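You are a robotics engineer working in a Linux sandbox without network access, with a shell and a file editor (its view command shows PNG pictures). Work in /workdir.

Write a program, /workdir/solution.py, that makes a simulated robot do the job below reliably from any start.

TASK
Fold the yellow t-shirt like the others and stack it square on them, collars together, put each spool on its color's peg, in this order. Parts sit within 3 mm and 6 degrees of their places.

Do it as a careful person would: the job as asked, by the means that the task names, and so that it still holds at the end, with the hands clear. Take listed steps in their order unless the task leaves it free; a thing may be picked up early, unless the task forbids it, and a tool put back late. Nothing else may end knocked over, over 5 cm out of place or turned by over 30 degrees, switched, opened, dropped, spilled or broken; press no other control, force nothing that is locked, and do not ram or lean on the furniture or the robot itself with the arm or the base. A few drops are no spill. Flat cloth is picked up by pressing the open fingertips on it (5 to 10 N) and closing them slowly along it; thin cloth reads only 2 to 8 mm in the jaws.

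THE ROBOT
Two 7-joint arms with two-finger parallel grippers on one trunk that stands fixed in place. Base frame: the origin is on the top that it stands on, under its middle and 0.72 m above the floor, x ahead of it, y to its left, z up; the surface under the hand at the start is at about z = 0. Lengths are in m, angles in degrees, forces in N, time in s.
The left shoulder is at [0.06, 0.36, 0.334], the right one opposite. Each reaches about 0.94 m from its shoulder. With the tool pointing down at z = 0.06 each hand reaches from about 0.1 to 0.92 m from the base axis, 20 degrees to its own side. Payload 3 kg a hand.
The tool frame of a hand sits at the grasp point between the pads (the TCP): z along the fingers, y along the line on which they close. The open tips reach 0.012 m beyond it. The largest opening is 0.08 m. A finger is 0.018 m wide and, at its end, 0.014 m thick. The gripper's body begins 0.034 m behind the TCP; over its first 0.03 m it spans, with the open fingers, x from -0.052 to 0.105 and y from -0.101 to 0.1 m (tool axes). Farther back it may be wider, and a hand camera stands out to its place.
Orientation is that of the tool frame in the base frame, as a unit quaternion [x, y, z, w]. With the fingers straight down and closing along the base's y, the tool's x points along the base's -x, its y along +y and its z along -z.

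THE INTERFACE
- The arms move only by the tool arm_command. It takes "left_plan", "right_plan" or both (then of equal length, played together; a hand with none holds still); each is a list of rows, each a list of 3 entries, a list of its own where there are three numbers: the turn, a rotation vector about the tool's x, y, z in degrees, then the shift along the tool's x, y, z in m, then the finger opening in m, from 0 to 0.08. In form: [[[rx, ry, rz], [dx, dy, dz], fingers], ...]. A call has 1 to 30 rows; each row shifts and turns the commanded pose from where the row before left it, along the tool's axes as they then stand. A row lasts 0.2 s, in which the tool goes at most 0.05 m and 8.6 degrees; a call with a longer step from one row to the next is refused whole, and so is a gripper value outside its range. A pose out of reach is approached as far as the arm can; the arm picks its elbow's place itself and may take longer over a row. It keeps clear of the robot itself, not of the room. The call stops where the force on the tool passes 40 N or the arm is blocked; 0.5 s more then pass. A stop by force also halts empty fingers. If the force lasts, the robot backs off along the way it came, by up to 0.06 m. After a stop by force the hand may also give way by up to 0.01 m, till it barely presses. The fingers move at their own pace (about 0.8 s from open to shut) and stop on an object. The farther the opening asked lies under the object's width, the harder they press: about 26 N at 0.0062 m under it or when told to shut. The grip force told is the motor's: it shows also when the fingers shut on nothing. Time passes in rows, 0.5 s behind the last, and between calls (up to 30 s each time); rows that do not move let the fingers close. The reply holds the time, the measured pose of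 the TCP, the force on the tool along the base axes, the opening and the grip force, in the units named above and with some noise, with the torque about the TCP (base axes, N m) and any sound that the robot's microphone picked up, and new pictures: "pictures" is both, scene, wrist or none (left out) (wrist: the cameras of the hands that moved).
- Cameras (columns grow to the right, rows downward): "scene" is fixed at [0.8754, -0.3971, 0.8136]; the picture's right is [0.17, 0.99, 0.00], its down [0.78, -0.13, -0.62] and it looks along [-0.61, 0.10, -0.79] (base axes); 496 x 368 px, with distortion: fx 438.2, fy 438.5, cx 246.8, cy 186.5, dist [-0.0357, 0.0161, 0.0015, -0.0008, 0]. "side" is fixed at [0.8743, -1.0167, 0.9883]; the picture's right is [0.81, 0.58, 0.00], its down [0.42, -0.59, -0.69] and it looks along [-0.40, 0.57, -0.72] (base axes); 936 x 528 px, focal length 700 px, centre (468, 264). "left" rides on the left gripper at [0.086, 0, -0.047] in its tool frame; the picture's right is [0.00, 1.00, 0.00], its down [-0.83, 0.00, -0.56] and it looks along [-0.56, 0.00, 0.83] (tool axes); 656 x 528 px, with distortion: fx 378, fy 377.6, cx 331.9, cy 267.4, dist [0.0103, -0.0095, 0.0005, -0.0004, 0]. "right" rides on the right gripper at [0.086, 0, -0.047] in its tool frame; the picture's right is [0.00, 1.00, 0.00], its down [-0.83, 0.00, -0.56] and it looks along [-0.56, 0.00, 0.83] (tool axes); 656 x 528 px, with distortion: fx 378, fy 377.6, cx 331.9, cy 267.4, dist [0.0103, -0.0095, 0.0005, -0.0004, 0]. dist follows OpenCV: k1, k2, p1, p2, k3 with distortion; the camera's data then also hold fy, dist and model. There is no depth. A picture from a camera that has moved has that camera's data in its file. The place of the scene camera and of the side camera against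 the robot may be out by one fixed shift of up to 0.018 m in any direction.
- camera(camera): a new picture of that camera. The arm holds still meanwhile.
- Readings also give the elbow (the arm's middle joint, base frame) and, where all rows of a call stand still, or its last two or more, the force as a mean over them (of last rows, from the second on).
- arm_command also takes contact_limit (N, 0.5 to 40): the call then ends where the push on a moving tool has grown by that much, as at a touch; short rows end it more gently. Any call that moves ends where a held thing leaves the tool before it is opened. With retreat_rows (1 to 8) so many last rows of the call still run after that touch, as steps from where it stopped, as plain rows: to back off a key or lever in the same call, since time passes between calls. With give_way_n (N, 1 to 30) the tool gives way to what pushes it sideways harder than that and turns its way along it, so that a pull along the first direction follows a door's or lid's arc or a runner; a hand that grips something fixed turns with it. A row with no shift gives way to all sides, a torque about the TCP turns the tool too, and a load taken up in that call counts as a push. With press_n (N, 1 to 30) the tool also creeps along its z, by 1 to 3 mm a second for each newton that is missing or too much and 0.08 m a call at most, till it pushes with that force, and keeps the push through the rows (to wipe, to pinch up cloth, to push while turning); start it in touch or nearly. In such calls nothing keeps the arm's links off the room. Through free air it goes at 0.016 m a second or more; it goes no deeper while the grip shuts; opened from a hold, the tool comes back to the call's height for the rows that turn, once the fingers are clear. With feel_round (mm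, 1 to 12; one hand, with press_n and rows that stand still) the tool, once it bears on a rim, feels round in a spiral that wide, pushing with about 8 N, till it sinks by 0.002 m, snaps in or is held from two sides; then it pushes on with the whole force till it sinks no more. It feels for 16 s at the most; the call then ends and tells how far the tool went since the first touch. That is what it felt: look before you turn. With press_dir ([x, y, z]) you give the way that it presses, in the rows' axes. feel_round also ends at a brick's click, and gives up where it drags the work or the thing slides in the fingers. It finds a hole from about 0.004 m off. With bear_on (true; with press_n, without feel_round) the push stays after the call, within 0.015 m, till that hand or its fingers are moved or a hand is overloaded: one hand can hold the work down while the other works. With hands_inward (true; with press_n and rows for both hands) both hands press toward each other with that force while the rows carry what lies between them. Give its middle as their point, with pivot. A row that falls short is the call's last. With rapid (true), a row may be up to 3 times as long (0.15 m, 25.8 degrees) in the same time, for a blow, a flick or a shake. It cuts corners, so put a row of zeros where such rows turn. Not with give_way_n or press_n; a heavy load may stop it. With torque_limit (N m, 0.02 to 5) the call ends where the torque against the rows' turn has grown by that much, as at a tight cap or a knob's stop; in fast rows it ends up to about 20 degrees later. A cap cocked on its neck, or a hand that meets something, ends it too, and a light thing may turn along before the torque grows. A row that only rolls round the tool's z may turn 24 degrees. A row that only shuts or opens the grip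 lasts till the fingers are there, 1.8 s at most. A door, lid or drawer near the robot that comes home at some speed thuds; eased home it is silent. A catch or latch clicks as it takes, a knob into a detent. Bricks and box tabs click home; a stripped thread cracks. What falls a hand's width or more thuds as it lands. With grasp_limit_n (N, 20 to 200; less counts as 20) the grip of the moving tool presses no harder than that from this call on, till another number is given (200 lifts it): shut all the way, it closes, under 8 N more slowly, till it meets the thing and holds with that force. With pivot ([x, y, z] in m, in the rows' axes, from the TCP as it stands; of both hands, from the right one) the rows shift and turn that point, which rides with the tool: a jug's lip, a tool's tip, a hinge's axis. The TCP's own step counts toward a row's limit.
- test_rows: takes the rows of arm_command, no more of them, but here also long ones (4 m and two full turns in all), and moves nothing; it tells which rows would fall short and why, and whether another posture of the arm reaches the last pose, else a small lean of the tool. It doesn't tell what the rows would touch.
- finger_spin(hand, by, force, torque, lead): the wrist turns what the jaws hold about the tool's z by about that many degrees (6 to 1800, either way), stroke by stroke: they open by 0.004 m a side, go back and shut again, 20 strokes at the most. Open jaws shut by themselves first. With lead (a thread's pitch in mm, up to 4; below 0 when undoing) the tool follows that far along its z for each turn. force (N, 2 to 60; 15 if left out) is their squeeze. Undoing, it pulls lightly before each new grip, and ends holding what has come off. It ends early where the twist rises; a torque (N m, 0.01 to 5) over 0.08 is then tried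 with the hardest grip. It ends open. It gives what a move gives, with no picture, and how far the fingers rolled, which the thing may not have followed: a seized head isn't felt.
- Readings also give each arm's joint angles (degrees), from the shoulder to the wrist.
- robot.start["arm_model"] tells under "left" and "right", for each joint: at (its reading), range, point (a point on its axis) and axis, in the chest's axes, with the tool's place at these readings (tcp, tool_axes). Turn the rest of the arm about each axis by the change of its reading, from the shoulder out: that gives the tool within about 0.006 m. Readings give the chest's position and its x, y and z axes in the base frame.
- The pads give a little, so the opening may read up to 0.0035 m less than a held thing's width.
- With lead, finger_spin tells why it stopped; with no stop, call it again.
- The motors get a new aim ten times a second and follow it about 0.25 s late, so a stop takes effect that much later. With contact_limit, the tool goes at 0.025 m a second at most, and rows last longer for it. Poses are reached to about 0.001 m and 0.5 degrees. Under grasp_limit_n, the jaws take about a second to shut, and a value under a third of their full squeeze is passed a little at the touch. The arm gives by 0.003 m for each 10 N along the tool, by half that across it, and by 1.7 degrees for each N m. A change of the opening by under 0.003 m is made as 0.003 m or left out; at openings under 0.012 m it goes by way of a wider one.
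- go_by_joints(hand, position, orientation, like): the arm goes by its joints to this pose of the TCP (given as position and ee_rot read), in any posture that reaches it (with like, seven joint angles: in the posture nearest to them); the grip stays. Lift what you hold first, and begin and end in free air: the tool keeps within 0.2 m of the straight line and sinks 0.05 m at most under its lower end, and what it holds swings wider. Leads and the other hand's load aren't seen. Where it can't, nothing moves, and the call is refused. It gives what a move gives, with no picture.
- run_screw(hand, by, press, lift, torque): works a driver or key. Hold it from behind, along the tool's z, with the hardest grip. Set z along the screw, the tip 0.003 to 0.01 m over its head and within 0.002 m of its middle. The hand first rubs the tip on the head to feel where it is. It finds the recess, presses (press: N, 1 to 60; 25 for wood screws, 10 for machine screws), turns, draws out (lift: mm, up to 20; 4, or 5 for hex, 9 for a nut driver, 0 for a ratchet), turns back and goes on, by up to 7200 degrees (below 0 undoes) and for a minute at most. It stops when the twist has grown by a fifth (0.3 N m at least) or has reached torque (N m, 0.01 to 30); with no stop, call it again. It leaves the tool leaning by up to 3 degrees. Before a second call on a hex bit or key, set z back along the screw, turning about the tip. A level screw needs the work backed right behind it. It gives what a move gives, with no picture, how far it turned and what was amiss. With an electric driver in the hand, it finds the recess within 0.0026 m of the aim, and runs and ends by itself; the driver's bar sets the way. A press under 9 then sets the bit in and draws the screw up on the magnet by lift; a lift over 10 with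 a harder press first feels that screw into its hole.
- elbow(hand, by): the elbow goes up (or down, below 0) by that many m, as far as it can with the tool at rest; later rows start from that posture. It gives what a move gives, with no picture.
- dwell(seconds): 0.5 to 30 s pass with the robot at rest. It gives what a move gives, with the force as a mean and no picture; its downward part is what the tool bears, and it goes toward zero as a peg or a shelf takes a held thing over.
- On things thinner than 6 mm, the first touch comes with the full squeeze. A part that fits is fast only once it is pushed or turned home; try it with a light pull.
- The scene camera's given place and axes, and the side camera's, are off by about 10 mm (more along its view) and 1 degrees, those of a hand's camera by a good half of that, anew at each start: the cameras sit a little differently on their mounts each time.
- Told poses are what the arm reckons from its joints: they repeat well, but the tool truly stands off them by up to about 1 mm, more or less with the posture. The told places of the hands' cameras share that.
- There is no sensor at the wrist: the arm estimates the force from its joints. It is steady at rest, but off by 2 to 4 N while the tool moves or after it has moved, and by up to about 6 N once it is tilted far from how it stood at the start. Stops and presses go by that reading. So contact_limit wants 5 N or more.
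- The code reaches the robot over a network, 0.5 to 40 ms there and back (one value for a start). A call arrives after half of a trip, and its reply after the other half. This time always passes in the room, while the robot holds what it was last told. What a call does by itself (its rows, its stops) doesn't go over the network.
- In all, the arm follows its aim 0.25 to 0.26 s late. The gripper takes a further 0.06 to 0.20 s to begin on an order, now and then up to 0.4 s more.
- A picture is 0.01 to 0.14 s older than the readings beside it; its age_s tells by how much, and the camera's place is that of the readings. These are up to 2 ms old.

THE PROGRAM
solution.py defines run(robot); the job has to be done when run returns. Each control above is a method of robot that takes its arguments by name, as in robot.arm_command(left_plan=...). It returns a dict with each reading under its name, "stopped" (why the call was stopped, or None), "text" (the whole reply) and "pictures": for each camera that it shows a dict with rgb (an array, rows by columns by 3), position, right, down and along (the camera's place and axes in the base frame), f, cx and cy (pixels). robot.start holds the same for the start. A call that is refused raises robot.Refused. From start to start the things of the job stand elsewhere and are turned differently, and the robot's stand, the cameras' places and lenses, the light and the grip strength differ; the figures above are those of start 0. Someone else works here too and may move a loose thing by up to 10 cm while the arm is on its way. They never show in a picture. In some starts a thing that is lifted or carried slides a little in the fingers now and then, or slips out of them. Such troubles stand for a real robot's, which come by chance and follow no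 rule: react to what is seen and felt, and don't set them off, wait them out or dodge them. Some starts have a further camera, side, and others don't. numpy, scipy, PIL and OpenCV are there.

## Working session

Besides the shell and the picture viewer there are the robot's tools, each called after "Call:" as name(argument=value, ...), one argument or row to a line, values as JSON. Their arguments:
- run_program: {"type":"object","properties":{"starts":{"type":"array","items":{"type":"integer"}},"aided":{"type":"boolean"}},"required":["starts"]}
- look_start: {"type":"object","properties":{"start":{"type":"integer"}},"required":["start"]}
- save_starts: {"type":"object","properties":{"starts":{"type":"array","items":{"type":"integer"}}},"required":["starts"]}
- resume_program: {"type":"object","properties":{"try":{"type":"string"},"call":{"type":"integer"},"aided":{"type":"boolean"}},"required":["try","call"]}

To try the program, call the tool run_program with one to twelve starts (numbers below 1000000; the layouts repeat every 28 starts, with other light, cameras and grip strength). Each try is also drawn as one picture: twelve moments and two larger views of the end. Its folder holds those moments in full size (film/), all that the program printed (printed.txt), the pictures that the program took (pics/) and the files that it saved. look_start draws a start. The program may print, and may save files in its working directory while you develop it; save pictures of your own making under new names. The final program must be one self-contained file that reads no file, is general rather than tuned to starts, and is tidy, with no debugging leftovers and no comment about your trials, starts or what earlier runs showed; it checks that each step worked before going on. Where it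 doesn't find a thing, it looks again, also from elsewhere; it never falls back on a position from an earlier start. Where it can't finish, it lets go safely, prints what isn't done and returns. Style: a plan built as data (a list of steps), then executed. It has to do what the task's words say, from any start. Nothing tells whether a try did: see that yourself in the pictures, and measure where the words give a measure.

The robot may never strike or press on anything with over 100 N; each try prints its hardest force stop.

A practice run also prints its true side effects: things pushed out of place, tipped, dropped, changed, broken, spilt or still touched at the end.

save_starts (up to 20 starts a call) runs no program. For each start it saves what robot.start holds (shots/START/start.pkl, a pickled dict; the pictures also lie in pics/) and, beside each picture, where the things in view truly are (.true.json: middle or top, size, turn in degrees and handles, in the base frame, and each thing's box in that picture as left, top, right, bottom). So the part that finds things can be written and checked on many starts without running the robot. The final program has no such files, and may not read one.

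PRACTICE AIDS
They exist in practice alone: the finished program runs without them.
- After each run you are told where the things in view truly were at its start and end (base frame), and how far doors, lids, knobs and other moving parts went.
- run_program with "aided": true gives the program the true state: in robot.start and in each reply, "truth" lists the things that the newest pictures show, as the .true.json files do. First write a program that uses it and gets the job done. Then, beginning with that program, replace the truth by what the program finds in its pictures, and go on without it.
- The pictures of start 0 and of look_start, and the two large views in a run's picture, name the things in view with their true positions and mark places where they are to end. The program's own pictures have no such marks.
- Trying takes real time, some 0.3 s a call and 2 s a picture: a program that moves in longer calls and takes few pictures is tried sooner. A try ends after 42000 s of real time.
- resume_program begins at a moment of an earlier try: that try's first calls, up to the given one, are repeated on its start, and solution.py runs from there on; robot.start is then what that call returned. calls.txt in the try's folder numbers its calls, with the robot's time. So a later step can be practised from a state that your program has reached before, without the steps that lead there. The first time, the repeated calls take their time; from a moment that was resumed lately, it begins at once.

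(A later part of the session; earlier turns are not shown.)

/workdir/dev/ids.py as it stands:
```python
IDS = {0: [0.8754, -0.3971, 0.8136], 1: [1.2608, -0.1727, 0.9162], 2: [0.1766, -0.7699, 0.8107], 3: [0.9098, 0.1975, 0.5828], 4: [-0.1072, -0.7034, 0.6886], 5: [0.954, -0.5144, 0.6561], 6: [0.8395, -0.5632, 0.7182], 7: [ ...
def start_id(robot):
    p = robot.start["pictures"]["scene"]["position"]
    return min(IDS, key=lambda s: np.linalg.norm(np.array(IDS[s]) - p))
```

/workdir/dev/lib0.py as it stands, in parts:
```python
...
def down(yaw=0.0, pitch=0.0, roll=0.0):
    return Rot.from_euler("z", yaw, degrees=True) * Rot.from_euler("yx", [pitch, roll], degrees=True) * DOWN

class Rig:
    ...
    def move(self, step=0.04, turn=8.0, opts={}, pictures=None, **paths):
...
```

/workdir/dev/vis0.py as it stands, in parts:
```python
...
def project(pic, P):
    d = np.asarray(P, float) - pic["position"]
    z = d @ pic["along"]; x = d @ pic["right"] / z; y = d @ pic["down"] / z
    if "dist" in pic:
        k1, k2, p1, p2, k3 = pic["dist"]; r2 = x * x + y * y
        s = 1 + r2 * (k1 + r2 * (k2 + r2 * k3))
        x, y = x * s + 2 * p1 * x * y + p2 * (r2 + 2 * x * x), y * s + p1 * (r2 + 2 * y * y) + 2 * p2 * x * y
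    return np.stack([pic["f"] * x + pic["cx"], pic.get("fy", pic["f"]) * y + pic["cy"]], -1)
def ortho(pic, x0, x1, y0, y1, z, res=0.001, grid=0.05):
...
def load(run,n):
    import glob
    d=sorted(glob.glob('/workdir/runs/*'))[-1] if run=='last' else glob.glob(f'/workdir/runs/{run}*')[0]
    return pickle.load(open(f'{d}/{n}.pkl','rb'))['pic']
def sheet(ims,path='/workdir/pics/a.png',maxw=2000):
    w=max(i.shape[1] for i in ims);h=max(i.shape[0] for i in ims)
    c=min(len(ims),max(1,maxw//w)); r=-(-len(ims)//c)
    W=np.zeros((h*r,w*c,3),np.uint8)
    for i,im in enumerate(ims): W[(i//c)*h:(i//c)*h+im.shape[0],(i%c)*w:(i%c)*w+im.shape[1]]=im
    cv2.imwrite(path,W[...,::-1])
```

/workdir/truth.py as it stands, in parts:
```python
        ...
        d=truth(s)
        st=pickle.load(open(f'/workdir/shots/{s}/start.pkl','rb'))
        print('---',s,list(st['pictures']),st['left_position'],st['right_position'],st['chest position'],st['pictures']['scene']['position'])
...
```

Call:
run_program(
  starts=[1,3,4,5],
  aided=true,
)

```text
start 1: the program ran to its end; ended at 67 s after 47 calls; force stops 0; side effects: none; picture: runs/006_start1/film.png
truly, at the start (base frame, m): yellow t-shirt middle [0.356, -0.055, 0.002], its own corners (two of the hem, then the upper outer ends) [[0.587, 0.112, 0.002], [0.588, -0.221, 0.002], [0.241, -0.307, 0.003], [0.241, 0.197, 0.003]], the middle of its top edge [0.153, -0.055, 0.002], 100% lying open; red darning spool middle [0.383, -0.364, 0.022], turned 115.0 degrees; green darning spool middle [0.455, -0.48, 0.022], turned -65.0 degrees; white darning spool middle [0.54, -0.314, 0.022], turned -90.0 degrees; blue darning spool middle [0.477, -0.255, 0.022], turned 69.0 degrees; orange darning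 spool middle [0.529, -0.548, 0.022], turned -21.0 degrees; purple darning spool middle [0.566, -0.41, 0.022], turned -144.0 degrees; spool peg board middle [0.28, -0.44, 0.029], turned 90.0 degrees
truly, at the end (base frame, m): yellow t-shirt middle [0.469, 0.344, 0.056], its own corners (two of the hem, then the upper outer ends) [[0.379, 0.296, 0.053], [0.369, 0.345, 0.043], [0.43, 0.256, 0.056], [0.42, 0.369, 0.056]], the middle of its top edge [0.358, 0.374, 0.043], 26% lying open; red darning spool middle [0.383, -0.364, 0.022], turned 115.0 degrees; green darning spool middle [0.455, -0.48, 0.022], turned -65.0 degrees; white darning spool middle [0.54, -0.314, 0.022], turned -90.0 degrees; blue darning spool middle [0.477, -0.255, 0.022], turned 69.0 degrees; orange darning spool middle [0.529, -0.548, 0.022], turned -21.0 degrees; purple darning spool middle [0.566, -0.41, 0.022], turned -144.0 degrees; folded blue t-shirt middle [0.453, 0.335, 0.031], turned 88.0 degrees; folded green t-shirt middle [0.454, 0.346, 0.01], turned 85.0 degrees; spool peg board middle [0.28, -0.44, 0.029], turned 90.0 degrees
{'w': 0.04, 'bite': 0.025, 'fix': 1, 'roll': 25, 'sweep': 0.02}
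pressed t=7.9 l p=[0.2713 0.1839 0.0161] F=[ 3.  -1.3  1.9] gap=0.0399 g=0 | r p=[0.566  0.1065 0.0145] F=[ 1.  -1.3  6.7] gap=0.0400 g=0 |
pinched t=10.2 l p=[0.2719 0.1641 0.0166] F=[ 4.  -2.6  1.9] gap=0.0033 g=5 | r p=[0.566  0.0878 0.0145] F=[-0.4  1.4  8.4] gap=0.0030 g=3 |
folded t=14.6 l p=[ 0.2702 -0.0882  0.0243] F=[4.3 0.3 1.1] gap=0.0033 g=5 | r p=[ 0.5643 -0.0112  0.0216] F=[ 0.2  0.9 -0.9] gap=0.0029 g=3 |
top t=19.2 l p=[ 0.2857 -0.0988  0.1357] F=[ 2.4 -1.  -0.9] gap=0.0303 g=0 | r p=[ 0.548  -0.0979  0.1258] F=[-1.7  0.2 -2.1] gap=0.0298 g=0 |
     left_joint angles: [50.1, 24.0, 14.0, 114.8, -4.4, 66.8, 68.8]
     left hand out of reach, approached as far as the arm can: row 2 (row 2: the arm would meet the other arm; short by 0.037 m and 4.0 degrees)
     right_joint angles: [-46.2, 51.4, 68.4, 128.0, -53.5, 36.0, 56.5]
pressed t=22.7 l p=[0.2114 0.0299 0.0171] F=[ 0.4 -2.3  6.5] gap=0.0503 g=0 | r p=[0.5561 0.0303 0.0162] F=[-2.6 -2.1  7.7] gap=0.0507 g=1 |
pinched t=25.0 l p=[0.2112 0.0056 0.0175] F=[3.6 0.9 6. ] gap=0.0066 g=4 | r p=[0.5559 0.0074 0.0167] F=[0.2 4.2 7.6] gap=0.0053 g=3 |
folded t=31.2 l p=[ 0.2115 -0.0772  0.0261] F=[2.  0.3 2.3] gap=0.0034 g=24 | r p=[ 0.5536 -0.0773  0.027 ] F=[-0.4 -0.7 -0.6] gap=0.0034 g=24 |
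pressed t=42.0 l p=[0.3719 0.0393 0.0185] F=[ 1.3 -0.2  2.5] gap=0.0483 g=0 | r p=[ 0.3722 -0.0923  0.0159] F=[-1.9  0.5  3.5] gap=0.0504 g=0 |
pinched t=49.5 l p=[0.3723 0.0388 0.0181] F=[ 2.6 -2.8  7.8] gap=0.0087 g=8 | r p=[ 0.3713 -0.0915  0.0154] F=[-1.6 -0.7  6.8] gap=0.0065 g=6 |

start 3: the program ran to its end; ended at 65 s after 47 calls; force stops 1, the hardest at 52 N; side effects: none; picture: runs/006_start3/film.png
truly, at the start (base frame, m): yellow t-shirt middle [0.356, -0.055, 0.002], its own corners (two of the hem, then the upper outer ends) [[0.587, 0.112, 0.002], [0.588, -0.221, 0.002], [0.241, -0.307, 0.003], [0.241, 0.197, 0.003]], the middle of its top edge [0.153, -0.055, 0.002], 100% lying open; red darning spool middle [0.47, -0.419, 0.022], turned 114.0 degrees; green darning spool middle [0.554, -0.365, 0.022], turned 23.0 degrees; white darning spool middle [0.39, -0.553, 0.022], turned -169.0 degrees; blue darning spool middle [0.414, -0.479, 0.022], turned -99.0 degrees; orange darning spool middle [0.431, -0.349, 0.022], turned -119.0 degrees; purple darning spool middle [0.58, -0.475, 0.022], turned 50.0 degrees; spool peg board middle [0.28, -0.44, 0.029], turned 90.0 degrees
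truly, at the end (base frame, m): yellow t-shirt middle [0.251, 0.235, 0.035], its own corners (two of the hem, then the upper outer ends) [[0.322, 0.21, 0.002], [0.266, 0.317, 0.043], [0.291, 0.239, 0.043], [0.25, 0.266, 0.02]], the middle of its top edge [0.223, 0.286, 0.002], 23% lying open; red darning spool middle [0.47, -0.419, 0.022], turned 114.0 degrees; green darning spool middle [0.554, -0.365, 0.022], turned 23.0 degrees; white darning spool middle [0.39, -0.553, 0.022], turned -169.0 degrees; blue darning spool middle [0.414, -0.479, 0.022], turned -99.0 degrees; orange darning spool middle [0.431, -0.349, 0.022], turned -119.0 degrees; purple darning spool middle [0.58, -0.475, 0.022], turned 50.0 degrees; folded blue t-shirt middle [0.36, 0.332, 0.031], turned 109.0 degrees; folded green t-shirt middle [0.357, 0.337, 0.01], turned 107.0 degrees; spool peg board middle [0.28, -0.44, 0.029], turned 90.0 degrees
at 52 N (the readings are from after the stop); the commanded pose is now the measured one
pinched t=11.1 l p=[0.271  0.1747 0.0154] F=[-1.8  1.1 22.2] gap=0.0022 g=12 | r p=[0.5653 0.0981 0.015 ] F=[0.1 0.1 1.6] gap=0.0000 g=0 |
folded t=15.2 l p=[ 0.2712 -0.0959  0.026 ] F=[ 0.3 -0.8 -0.1] gap=0.0022 g=12 | r p=[ 0.5652 -0.0185  0.0254] F=[-0.5  1.1  1.6] gap=0.0000 g=0 |
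top t=19.8 l p=[ 0.2862 -0.1047  0.139 ] F=[ 0.3 -1.3 -1.4] gap=0.0302 g=0 | r p=[ 0.5488 -0.1035  0.129 ] F=[-2.4  0.5  1. ] gap=0.0299 g=0 |
     left_joint angles: [50.0, 24.3, 14.5, 113.8, -4.8, 67.2, 69.4]
     left hand out of reach, approached as far as the arm can: row 2 (row 2: the arm would meet the other arm; short by 0.035 m and 3.0 degrees)
     right_joint angles: [-48.9, 54.2, 70.5, 128.3, -57.7, 37.8, 58.6]
     stops so far: 1, the hardest at 52 N
pressed t=24.4 l p=[0.2107 0.034  0.0173] F=[ 0.2 -1.1  3.7] gap=0.0425 g=0 | r p=[0.5537 0.0343 0.0162] F=[-1.5 -1.7  7.3] gap=0.0392 g=1 |
pinched t=26.8 l p=[0.2108 0.0136 0.017 ] F=[0.6 2.7 8.2] gap=0.0061 g=3 | r p=[0.5536 0.0149 0.0163] F=[-0.7  3.1  8. ] gap=0.0065 g=6 |
folded t=33.1 l p=[ 0.2112 -0.0863  0.0265] F=[ 1.1 -1.3  0.4] gap=0.0036 g=27 | r p=[ 0.5536 -0.0851  0.0275] F=[-1.6  1.5  1.2] gap=0.0040 g=27 |
pressed t=43.8 l p=[0.3714 0.0402 0.0191] F=[ 0.2 -0.9  2.6] gap=0.0497 g=0 | r p=[ 0.3712 -0.0936  0.0212] F=[-0.6  0.3  0.7] gap=0.0490 g=0 |
pinched t=52.5 l p=[0.3722 0.0385 0.0175] F=[-0.3 -1.5  7.3] gap=0.0083 g=9 | r p=[ 0.3713 -0.0929  0.0166] F=[-1.2  0.   7.4] gap=0.0086 g=8 |
over t=58.2 l p=[0.2637 0.2958 0.2914] F=[ 0.2 -2.  -0.2] gap=0.0079 g=7 | r p=[0.2977 0.1764 0.2894] F=[-0.9  0.1  0.4] gap=0.0079 g=8 |
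     left_joint angles: [-33.0, -89.7, 36.9, 173.8, 46.6, 96.6, -103.2]
     left hand out of reach, approached as far as the arm can: row 10 (row 10: the arm would meet the robot's body; short by 0.012 m and 1.0 degrees)
     right_joint angles: [-17.3, 48.9, 90.6, 121.6, -49.6, 52.4, -9.5]
     stops so far: 1, the hardest at 52 N
lay t=59.1 l p=[0.2636 0.2957 0.2915] F=[ 0.3 -1.6 -0.7] gap=0.0079 g=7 | r p=[0.2946 0.1909 0.2804] F=[0.2 0.  0.5] gap=0.0079 g=7 |
     left_joint angles: [-32.9, -89.7, 36.9, 173.8, 46.6, 96.6, -103.1]
     left hand out of reach, approached as far as the arm can: row 1 (row 1: the arm would meet the robot's body; short by 0.02 m and 1.0 degrees)
     right_joint angles: [-13.8, 49.2, 87.9, 120.0, -50.5, 51.2, -9.6]
     stops so far: 1, the hardest at 52 N

start 4: the program ran to its end; ended at 68 s after 47 calls; force stops 1, the hardest at 50 N; side effects: none; picture: runs/006_start4/film.png
truly, at the start (base frame, m): yellow t-shirt middle [0.356, -0.055, 0.002], its own corners (two of the hem, then the upper outer ends) [[0.587, 0.112, 0.002], [0.588, -0.221, 0.002], [0.241, -0.307, 0.003], [0.241, 0.197, 0.003]], the middle of its top edge [0.153, -0.055, 0.002], 100% lying open; red darning spool middle [0.297, -0.572, 0.022], turned -10.0 degrees; green darning spool middle [0.414, -0.278, 0.022], turned -115.0 degrees; white darning spool middle [0.458, -0.509, 0.022], turned -118.0 degrees; blue darning spool middle [0.414, -0.39, 0.022], turned -59.0 degrees; orange darning spool middle [0.388, -0.496, 0.022], turned -176.0 degrees; purple darning spool middle [0.583, -0.278, 0.022], turned -47.0 degrees; spool peg board middle [0.28, -0.44, 0.029], turned 90.0 degrees
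truly, at the end (base frame, m): yellow t-shirt middle [0.258, 0.284, 0.031], its own corners (two of the hem, then the upper outer ends) [[0.363, 0.215, 0.027], [0.311, 0.334, 0.043], [0.332, 0.24, 0.033], [0.294, 0.31, 0.023]], the middle of its top edge [0.263, 0.32, 0.002], 20% lying open; red darning spool middle [0.297, -0.572, 0.022], turned -10.0 degrees; green darning spool middle [0.414, -0.278, 0.022], turned -115.0 degrees; white darning spool middle [0.458, -0.509, 0.022], turned -118.0 degrees; blue darning spool middle [0.414, -0.39, 0.022], turned -59.0 degrees; orange darning spool middle [0.388, -0.496, 0.022], turned -176.0 degrees; purple darning spool middle [0.583, -0.278, 0.022], turned -47.0 degrees; folded blue t-shirt middle [0.406, 0.348, 0.031], turned 121.0 degrees; folded green t-shirt middle [0.403, 0.36, 0.01], turned 118.0 degrees; spool peg board middle [0.28, -0.44, 0.029], turned 90.0 degrees
{'w': 0.04, 'bite': 0.035, 'fix': 0, 'roll': 0, 'sweep': 0.06}
pressed t=8.4 l p=[0.271  0.1744 0.0157] F=[0.7 0.  8.7] gap=0.0400 g=0 | r p=[0.5646 0.0982 0.0147] F=[-0.6 -0.5  6.7] gap=0.0400 g=0 |
STOPPED stopped in row 8 (left hand): the force on the tool passed its limit at 50 N (the readings are from after the stop); the commanded pose is now the measured one
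pinched t=11.7 l p=[0.2718 0.1738 0.0159] F=[ 1.8 -0.4 13.6] gap=0.0040 g=3 | r p=[0.565  0.0986 0.0152] F=[ 0.1  0.5 -0.6] gap=0.0039 g=21 |
folded t=15.3 l p=[ 0.2711 -0.053   0.026 ] F=[0.7 1.2 0.7] gap=0.0040 g=4 | r p=[0.5651 0.0259 0.0263] F=[0.6 1.4 0.4] gap=0.0038 g=21 |
top t=20.0 l p=[ 0.2768 -0.1088  0.1179] F=[-0.7 -0.6  0.7] gap=0.0300 g=0 | r p=[ 0.5571 -0.0682  0.1181] F=[1.6 2.  2. ] gap=0.0298 g=0 |
     left_joint angles: [53.2, 17.4, 10.1, 130.6, 10.4, 37.5, 54.4]
     left hand out of reach, approached as far as the arm can: row 1 (row 1: the arm would meet the other arm; short by 0.023 m and 1.0 degrees)
     right_joint angles: [-24.2, 40.2, 56.2, 118.9, -47.6, 46.5, 61.3]
     stops so far: 1, the hardest at 50 N
pressed t=23.4 l p=[0.2112 0.04   0.0177] F=[0.7 1.1 3.6] gap=0.0495 g=0 | r p=[0.5551 0.04   0.0162] F=[-0.6 -1.3  5.9] gap=0.0501 g=0 |
pinched t=32.0 l p=[0.2109 0.039  0.0174] F=[ 0.9 -0.3  6.9] gap=0.0062 g=5 | r p=[0.5551 0.0397 0.0167] F=[-0.9  0.4  6.9] gap=0.0073 g=6 |
folded t=36.3 l p=[ 0.2112 -0.0624  0.0255] F=[0.7 0.6 1.1] gap=0.0056 g=3 | r p=[ 0.557  -0.0626  0.027 ] F=[ 0.4  1.9 -0.2] gap=0.0059 g=2 |
pressed t=47.3 l p=[0.3707 0.0398 0.0183] F=[1.1 0.3 3.5] gap=0.0486 g=0 | r p=[ 0.373  -0.0917  0.0173] F=[ 0.8 -0.2  0.6] gap=0.0485 g=0 |
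pinched t=55.8 l p=[0.3713 0.0388 0.0173] F=[2.4 1.1 7. ] gap=0.0078 g=11 | r p=[ 0.3731 -0.0911  0.0137] F=[-0.1  0.8  6.8] gap=0.0020 g=21 |
lay t=62.0 l p=[0.2841 0.3535 0.2814] F=[0.9 0.1 0.1] gap=0.0077 g=11 | r p=[0.3544 0.2358 0.271 ] F=[-0.9  0.3 -0.2] gap=0.0020 g=21 |
     left_joint angles: [47.0, -98.7, -51.0, 173.7, -48.8, 93.2, -16.6]
     left hand out of reach, approached as far as the arm can: row 1 (row 1: joint 2, 4 at its end (1 is at the shoulder); short by 0.011 m and 0.0 degrees)
     right_joint angles: [-1.1, 47.9, 74.4, 104.1, -36.6, 52.7, -38.1]
     stops so far: 1, the hardest at 50 N

start 5: the program ran to its end; ended at 69 s after 47 calls; force stops 0; side effects: none; picture: runs/006_start5/film.png
truly, at the start (base frame, m): yellow t-shirt middle [0.356, -0.055, 0.002], its own corners (two of the hem, then the upper outer ends) [[0.587, 0.112, 0.002], [0.588, -0.221, 0.002], [0.241, -0.307, 0.003], [0.241, 0.197, 0.003]], the middle of its top edge [0.153, -0.055, 0.002], 100% lying open; red darning spool middle [0.582, -0.36, 0.022], turned -160.0 degrees; green darning spool middle [0.494, -0.487, 0.022], turned -3.0 degrees; white darning spool middle [0.466, -0.373, 0.022], turned -101.0 degrees; blue darning spool middle [0.398, -0.324, 0.022], turned 62.0 degrees; orange darning spool middle [0.425, -0.447, 0.022], turned -74.0 degrees; purple darning spool middle [0.559, -0.502, 0.022], turned -155.0 degrees; spool peg board middle [0.28, -0.44, 0.029], turned 90.0 degrees; folded blue t-shirt middle [0.467, 0.276, 0.031], turned 90.0 degrees
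truly, at the end (base frame, m): yellow t-shirt middle [0.484, 0.278, 0.055], its own corners (two of the hem, then the upper outer ends) [[0.391, 0.227, 0.052], [0.381, 0.295, 0.045], [0.437, 0.231, 0.052], [0.445, 0.312, 0.055]], the middle of its top edge [0.371, 0.286, 0.044], 27% lying open; red darning spool middle [0.582, -0.36, 0.022], turned -160.0 degrees; green darning spool middle [0.494, -0.487, 0.022], turned -3.0 degrees; white darning spool middle [0.466, -0.373, 0.022], turned -101.0 degrees; blue darning spool middle [0.398, -0.324, 0.022], turned 62.0 degrees; orange darning spool middle [0.425, -0.447, 0.022], turned -74.0 degrees; purple darning spool middle [0.559, -0.502, 0.022], turned -155.0 degrees; folded blue t-shirt middle [0.467, 0.276, 0.031], turned 90.0 degrees; folded green t-shirt middle [0.468, 0.285, 0.01], turned 87.0 degrees; spool peg board middle [0.28, -0.44, 0.029], turned 90.0 degrees
{'w': 0.05, 'bite': 0.025, 'fix': 1, 'roll': 40, 'sweep': 0.03}
pressed t=7.7 l p=[0.2703 0.1892 0.0157] F=[1.7 0.1 7. ] gap=0.0500 g=0 | r p=[0.5659 0.1118 0.0142] F=[-0.3 -0.2  7.9] gap=0.0500 g=1 |
pinched t=10.0 l p=[0.2705 0.1643 0.0158] F=[ 2.4  2.4 12.6] gap=0.0035 g=2 | r p=[0.5663 0.088  0.0144] F=[-1.6  1.8  6. ] gap=0.0053 g=2 |
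folded t=14.1 l p=[ 0.2688 -0.0892  0.0501] F=[-0.2  0.  -1.4] gap=0.0025 g=21 | r p=[ 0.5646 -0.0138  0.0493] F=[-1.6  0.2 -0.5] gap=0.0037 g=21 |
top t=18.7 l p=[ 0.2822 -0.1098  0.1547] F=[-0.3  0.4 -0.3] gap=0.0295 g=0 | r p=[ 0.5549 -0.0801  0.1395] F=[-1.4  0.4 -0.2] gap=0.0297 g=0 |
     left_joint angles: [25.0, 42.6, 48.9, 99.2, -27.0, 92.2, 88.5]
     left hand out of reach, approached as far as the arm can: row 1 (row 1: the arm would meet the other arm; short by 0.01 m and 2.0 degrees)
     right_joint angles: [-54.5, 72.9, 74.8, 127.3, -65.4, 36.5, 57.2]
pressed t=22.3 l p=[0.2121 0.0345 0.0168] F=[1.8 1.7 7.7] gap=0.0600 g=0 | r p=[0.5545 0.0344 0.0168] F=[1.3 2.6 3.9] gap=0.0597 g=0 |
pinched t=24.6 l p=[0.212  0.0052 0.0176] F=[2.  1.1 4.7] gap=0.0045 g=21 | r p=[0.5544 0.0065 0.0164] F=[0.7 2.6 6.1] gap=0.0073 g=3 |
folded t=29.6 l p=[ 0.2113 -0.0813  0.0533] F=[ 0.   0.9 -0.9] gap=0.0045 g=21 | r p=[ 0.5553 -0.0805  0.0524] F=[-1.9  1.9  0.1] gap=0.0070 g=3 |
rel t=32.8 l p=[ 0.2108 -0.1115  0.0888] F=[-1.6  0.2 -1.3] gap=0.0305 g=0 | r p=[ 0.555  -0.1109  0.1091] F=[-0.5  1.8 -0.4] gap=0.0300 g=0 |
     left_joint angles: [-87.4, -38.3, 157.8, 103.5, 10.6, 82.2, 67.8]
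     left hand out of reach, approached as far as the arm can: row 4 (row 4: the arm would meet the other arm; short by 0.022 m and 0.0 degrees)
     right_joint angles: [-59.0, 76.6, 70.5, 128.8, -64.3, 31.8, 48.8]
pressed t=41.8 l p=[0.3703 0.0409 0.0175] F=[-0.2  1.1  7.4] gap=0.0483 g=0 | r p=[ 0.3719 -0.0935  0.018 ] F=[0.2 1.1 2.1] gap=0.0490 g=0 |
pinched t=50.5 l p=[0.3703 0.0398 0.0174] F=[ 1.4 -2.5  7.6] gap=0.0080 g=9 | r p=[ 0.3716 -0.093   0.0173] F=[0.4 0.2 7.1] gap=0.0075 g=15 |
```

```bash
cd /workdir; ls -la --time-style=full-iso runs/006*/printed.txt; cd dev; python3 - <<'E'
from vis0 import *
ims=[]
for n in ['t1','t2','t3']:
    for s in [1,3,4,5]:
        try:
            p=load(f'006_start{s}',n)
            ims.append(ortho(p,0.1,0.66,-0.33,0.22,0.005,0.0011) if n!='t3' else ortho(p,0.26,0.66,0.1,0.5,0.05,0.0008))
        except Exception as e: print(e); ims.append(np.zeros((10,10,3),np.uint8))
sheet(ims,maxw=2010)
E
```

```text
-rw-r--r-- 1 agent agent 1624 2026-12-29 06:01:20.289652578 +0000 runs/006_start1/printed.txt
-rw-r--r-- 1 agent agent 2782 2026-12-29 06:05:02.596406904 +0000 runs/006_start3/printed.txt
-rw-r--r-- 1 agent agent 2298 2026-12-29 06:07:15.643790178 +0000 runs/006_start4/printed.txt
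-rw-r--r-- 1 agent agent 2047 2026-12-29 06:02:02.269120084 +0000 runs/006_start5/printed.txt
```

View /workdir/pics/a.png

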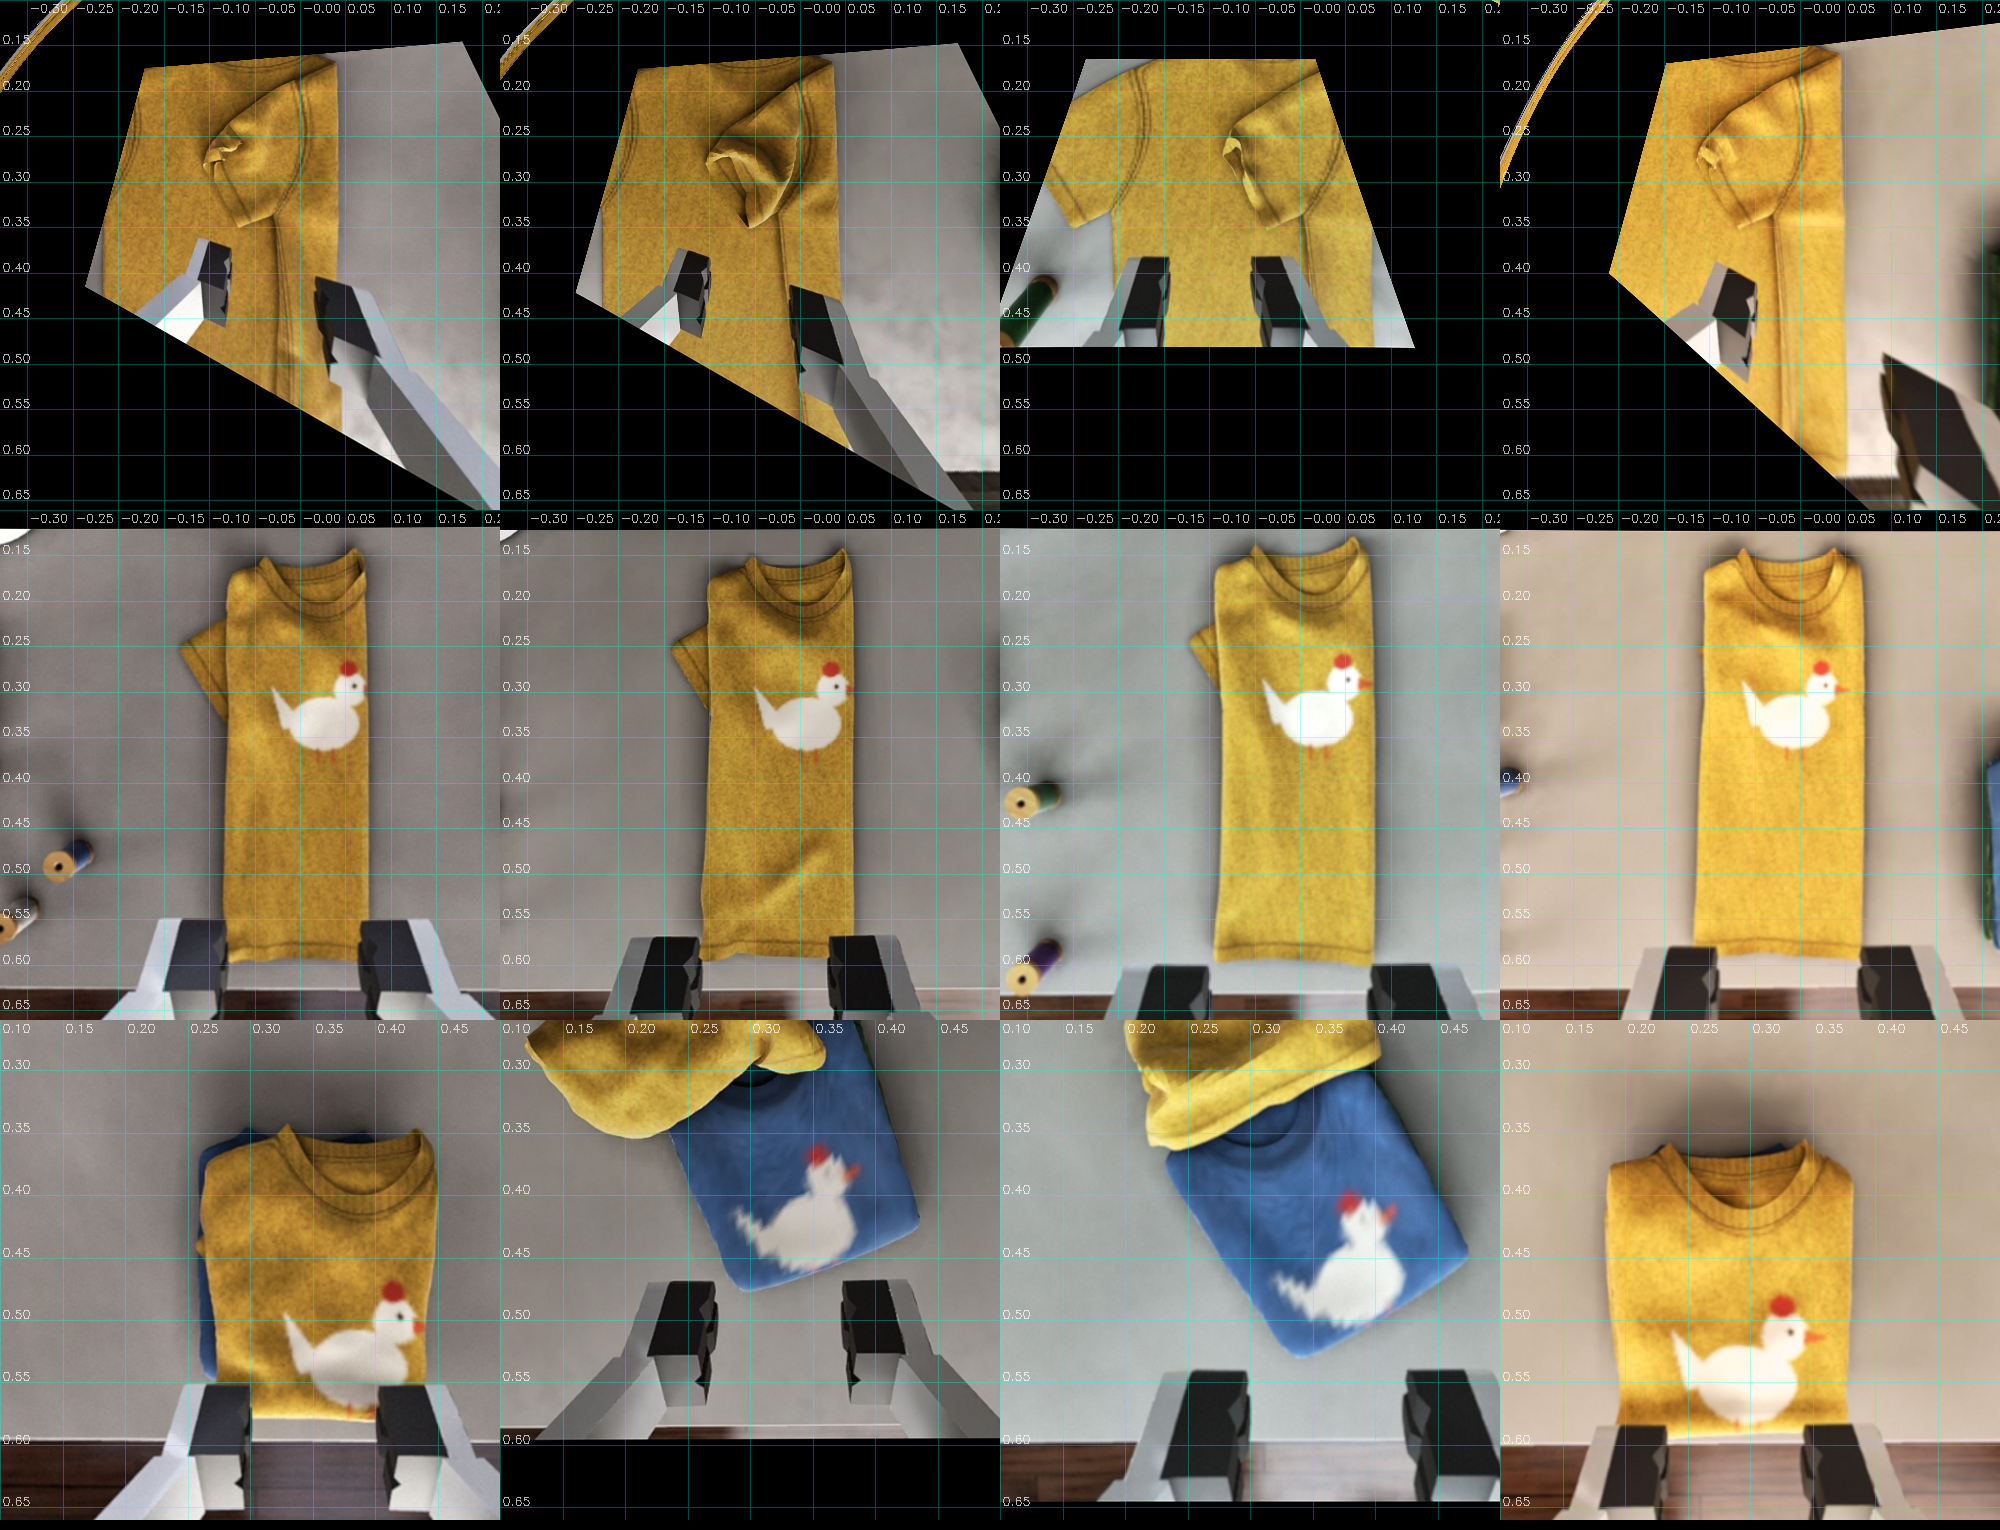

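```bash
cd /workdir
cd dev; python3 - <<'E'
from vis0 import *
ims=[]
for s in range(28):
    st=pickle.load(open(f'/workdir/shots/{s}/start.pkl','rb'))
    best=None
    for c in('scene','side','left'):
        p=dict(st['pictures'][c]); 
        if c!='side': p['dist']=p['dist']*np.array([1,0,1,1,0])
        im=ortho(p,0.15,0.65,0.05,0.55,0.04,0.002,0)
        h=cv2.cvtColor(im,cv2.COLOR_RGB2HSV)
        m=((h[...,0]>95)&(h[...,0]<120)&(h[...,1]>70)&(h[...,2]>30)).astype(np.uint8)
        if best is None or m.sum()>best[0]: best=(m.sum(),ortho(p,0.15,0.65,0.05,0.55,0.04,0.002,0.1),m,c)
    pts=np.argwhere(best[2])
    (cx,cy),(a,b),ang=cv2.minAreaRect(pts.astype(np.float32))
    im=best[1]; cv2.putText(im,str(s),(200,240),0,0.7,(255,255,0),2); ims.append(im)
sheet(ims,maxw=1760)
E
```

```text
(no output)
```

View /workdir/pics/a.png

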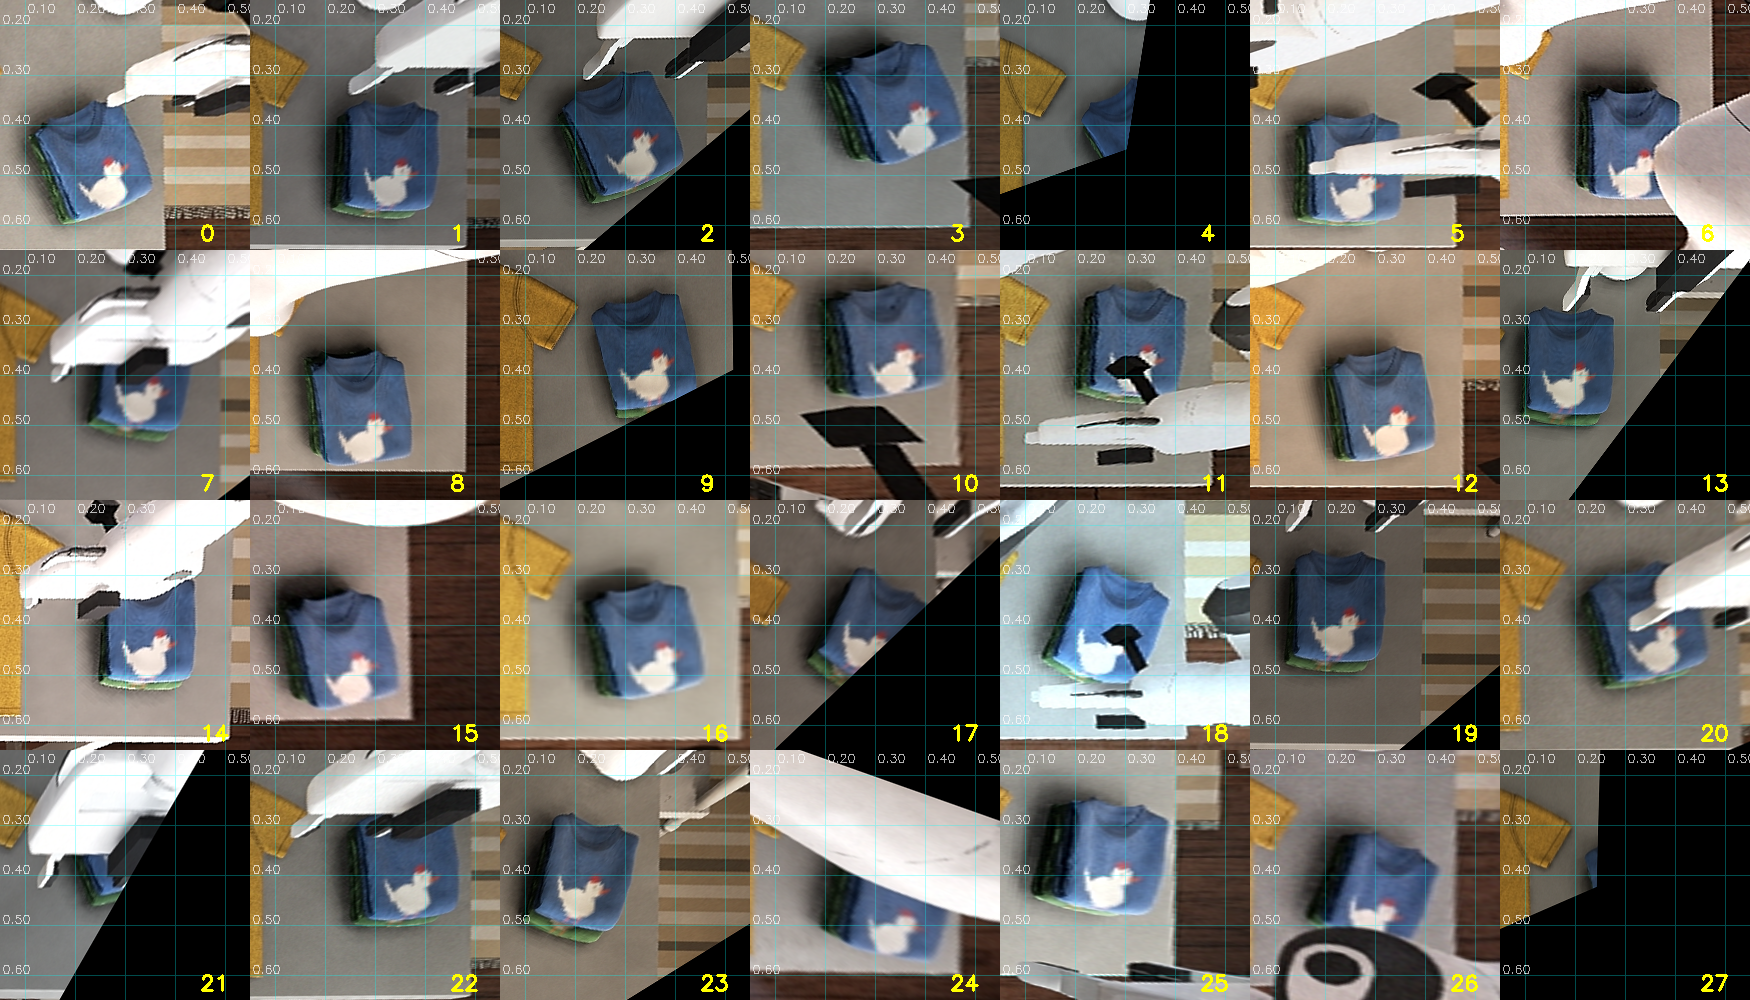

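```bash
cd /workdir
cd dev; python3 - <<'E'
from vis0 import *
ims=[]
for s in [1,5]:
    for n in ['d2l','d2r','f2l','f2r']:
        ims.append(cv2.resize(load(f'006_start{s}',n)['rgb'],None,fx=0.7,fy=0.7,interpolation=cv2.INTER_AREA))
def crop(s,n,P,r=0.17):
    p=load(f'006_start{s}',n); u=project(p,P); d=np.linalg.norm(p['position']-P); k=p['f']*r/d
    M=np.array([[k/230,0,u[0]-k],[0,k/230,u[1]-k*0.8]])
    return cv2.warpAffine(p['rgb'],M,(459,369),flags=cv2.INTER_CUBIC|cv2.WARP_INVERSE_MAP)
ims+= [crop(1,'d2s',np.array([.4,0.03,.08]),.28),crop(5,'l3s',np.array([.37,-.03,.17]),.22),crop(5,'f3s',np.array([.47,.28,.08])),crop(5,'t3s',np.array([.47,.28,.05]))]
sheet(ims,maxw=1840)
E
```

```text
(no output)
```

View /workdir/pics/a.png

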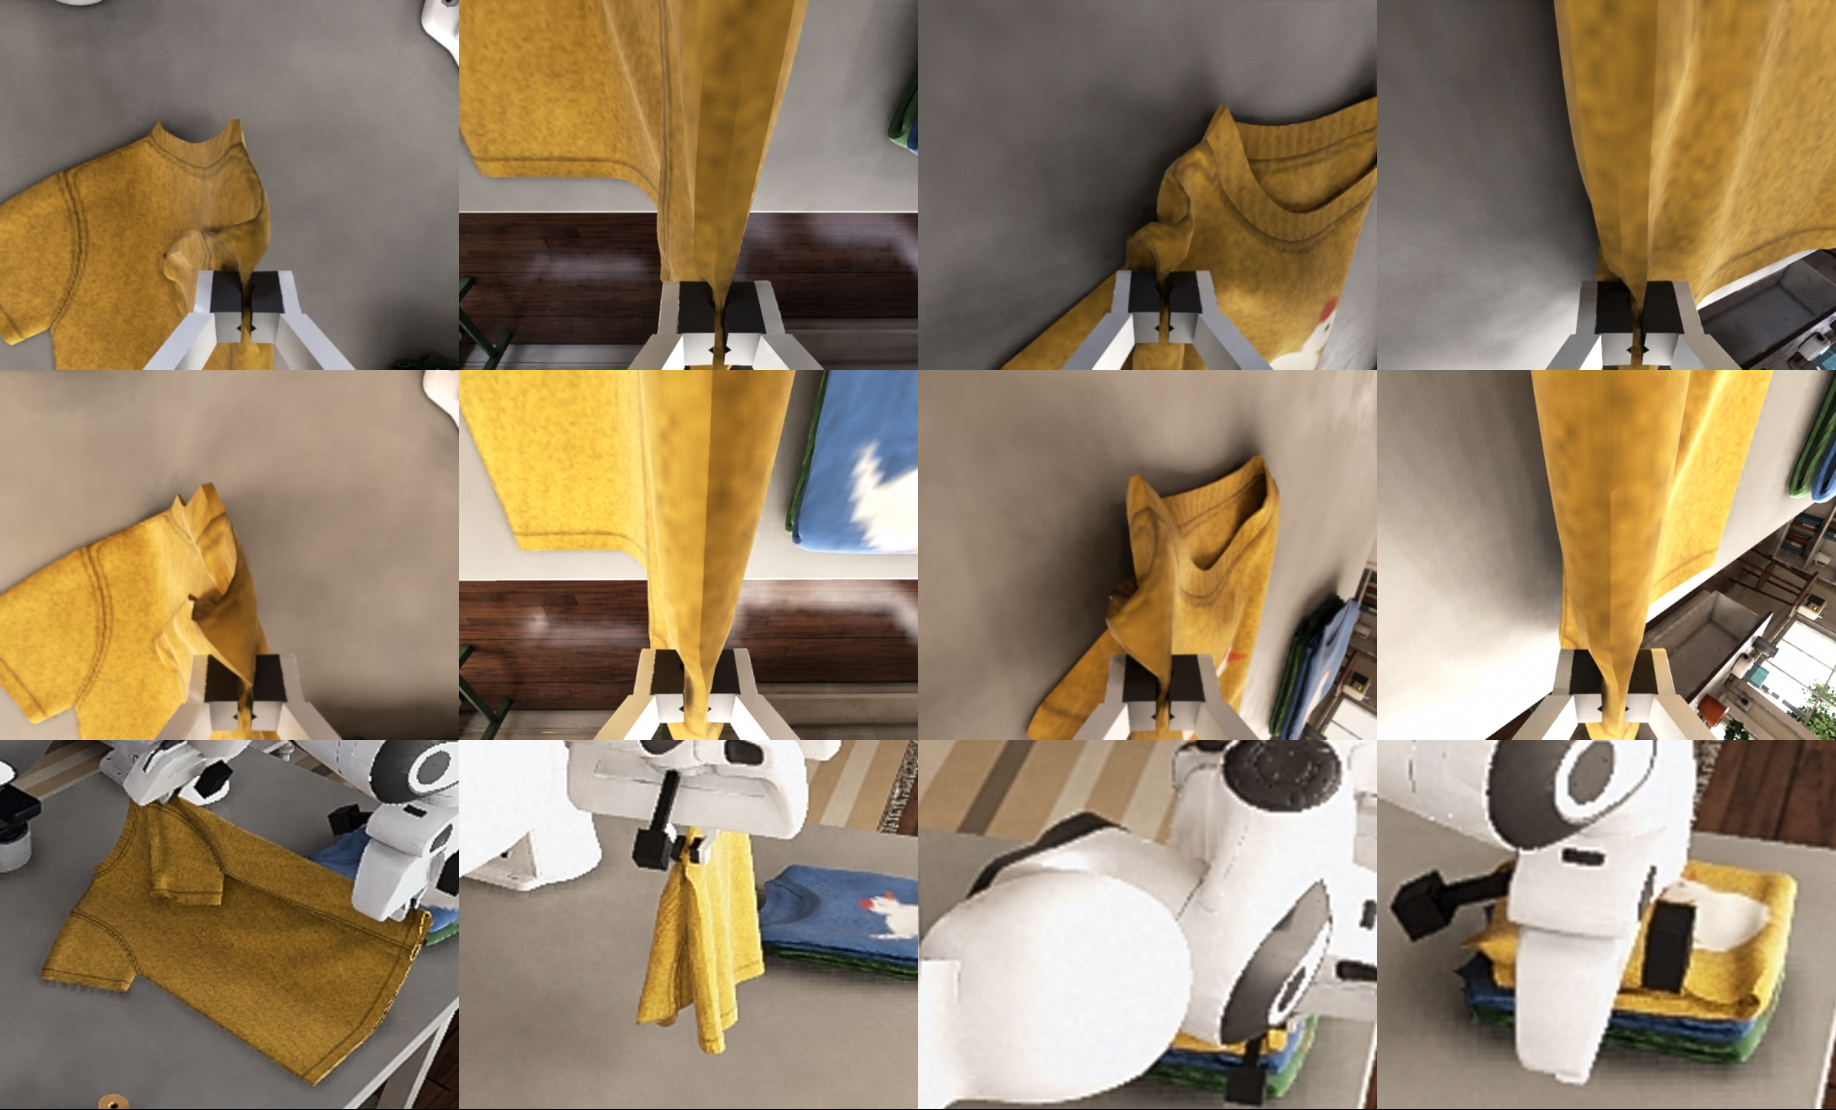

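```bash
cd /workdir
cat > dev/e5.py <<'E'
def thing(r, name):
    return [t for t in r["truth"] if t["name"] == name][0]
def aim(target, dist, r):
    along = r.apply([-0.56, 0, 0.83])
    return np.array(target) - dist * along - r.apply([0.086, 0, -0.047]), r
def run(robot):
    g = Rig(robot)
    def mv(tag, **kw):
        r = g.move(step=0.048, **kw)
        if "out of reach" in r["text"] or r["stopped"]: print(tag, [l[:150] for l in r["text"].split("\n") if "reach" in l])
    def snap(h, n):
        g.last = robot.dwell(seconds=0.5); g.snap(h, n)
    yc = thing(robot.start, "yellow t-shirt")["centre"][1]
    C = [0.40, yc, 0.0]
    mv("a", left=[([0.42, -0.05, 0.45], down(0, 25))], right=[([0.47, -0.5, 0.33], down(0, 25))])
    snap("left", "cl0"); snap("right", "sp0")
    for i, (yaw, pitch, d) in enumerate([(35, 20, 0.27), (0, 0, 0.24), (-80, 15, 0.25)]):
        mv("cl", left=[aim(C, d, down(yaw, pitch))]); snap("left", f"cl{i + 1}")
    mv("pile", left=[([0.46, 0.28, 0.33], down(0, 25))], right=[([0.42, yc - 0.1, 0.30], down(0, 25))])
    snap("left", "pile0")
    r = robot.camera(camera="left"); p = thing(r, "folded blue t-shirt")["centre"]
    mv("pile", left=[aim([p[0] + 0.02, p[1], 0.04], 0.28, down(0, 34))], right=[aim(C, 0.4, down(0, 25))]); snap("left", "pile1"); snap("right", "cr0")
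    for i, (yaw, pitch, d) in enumerate([(80, 15, 0.25), (0, 0, 0.24), (-35, 20, 0.27)]):
        mv("cr", right=[aim(C, d, down(yaw, pitch))]); snap("right", f"cr{i + 1}")
    yb = yc - 0.385
    mv("sp", right=[([0.40, yb + 0.05, 0.22], down(0, 10))], left=[([0.45, 0.2, 0.2], down(0, 0))]); snap("right", "sp1")
    mv("sp", right=[([0.47, yb, 0.30], down(0, 25))]); snap("right", "sp2")
    T = [t for t in robot.camera(camera="right")["truth"] if "darning" in t["name"]]
    for i, t in enumerate(T[start_id(robot) % 3::3]):
        mv("near", right=[(np.array(t["centre"]) + [0, 0, 0.09], down(0, 30))]); snap("right", f"near{i}")
    mv("b", right=[([0.33, yb, 0.15], down(0, 30))]); snap("right", "board0")
    mv("b", right=[([0.28, yb, 0.12], down(0, 30))]); snap("right", "board1")
    if start_id(robot) == 0:
        mv("h", right=[([0.45, -0.2, 0.2], down(0, 0))])
        mv("h", right=[([0.45, -0.15, 0.2], down(90, -56))], left=[([0.45, 0.15, 0.12], down(0, 0))]); snap("right", "hand")
E
cat dev/lib0.py dev/ids.py dev/e5.py > solution.py
```

```text
(no output)
```

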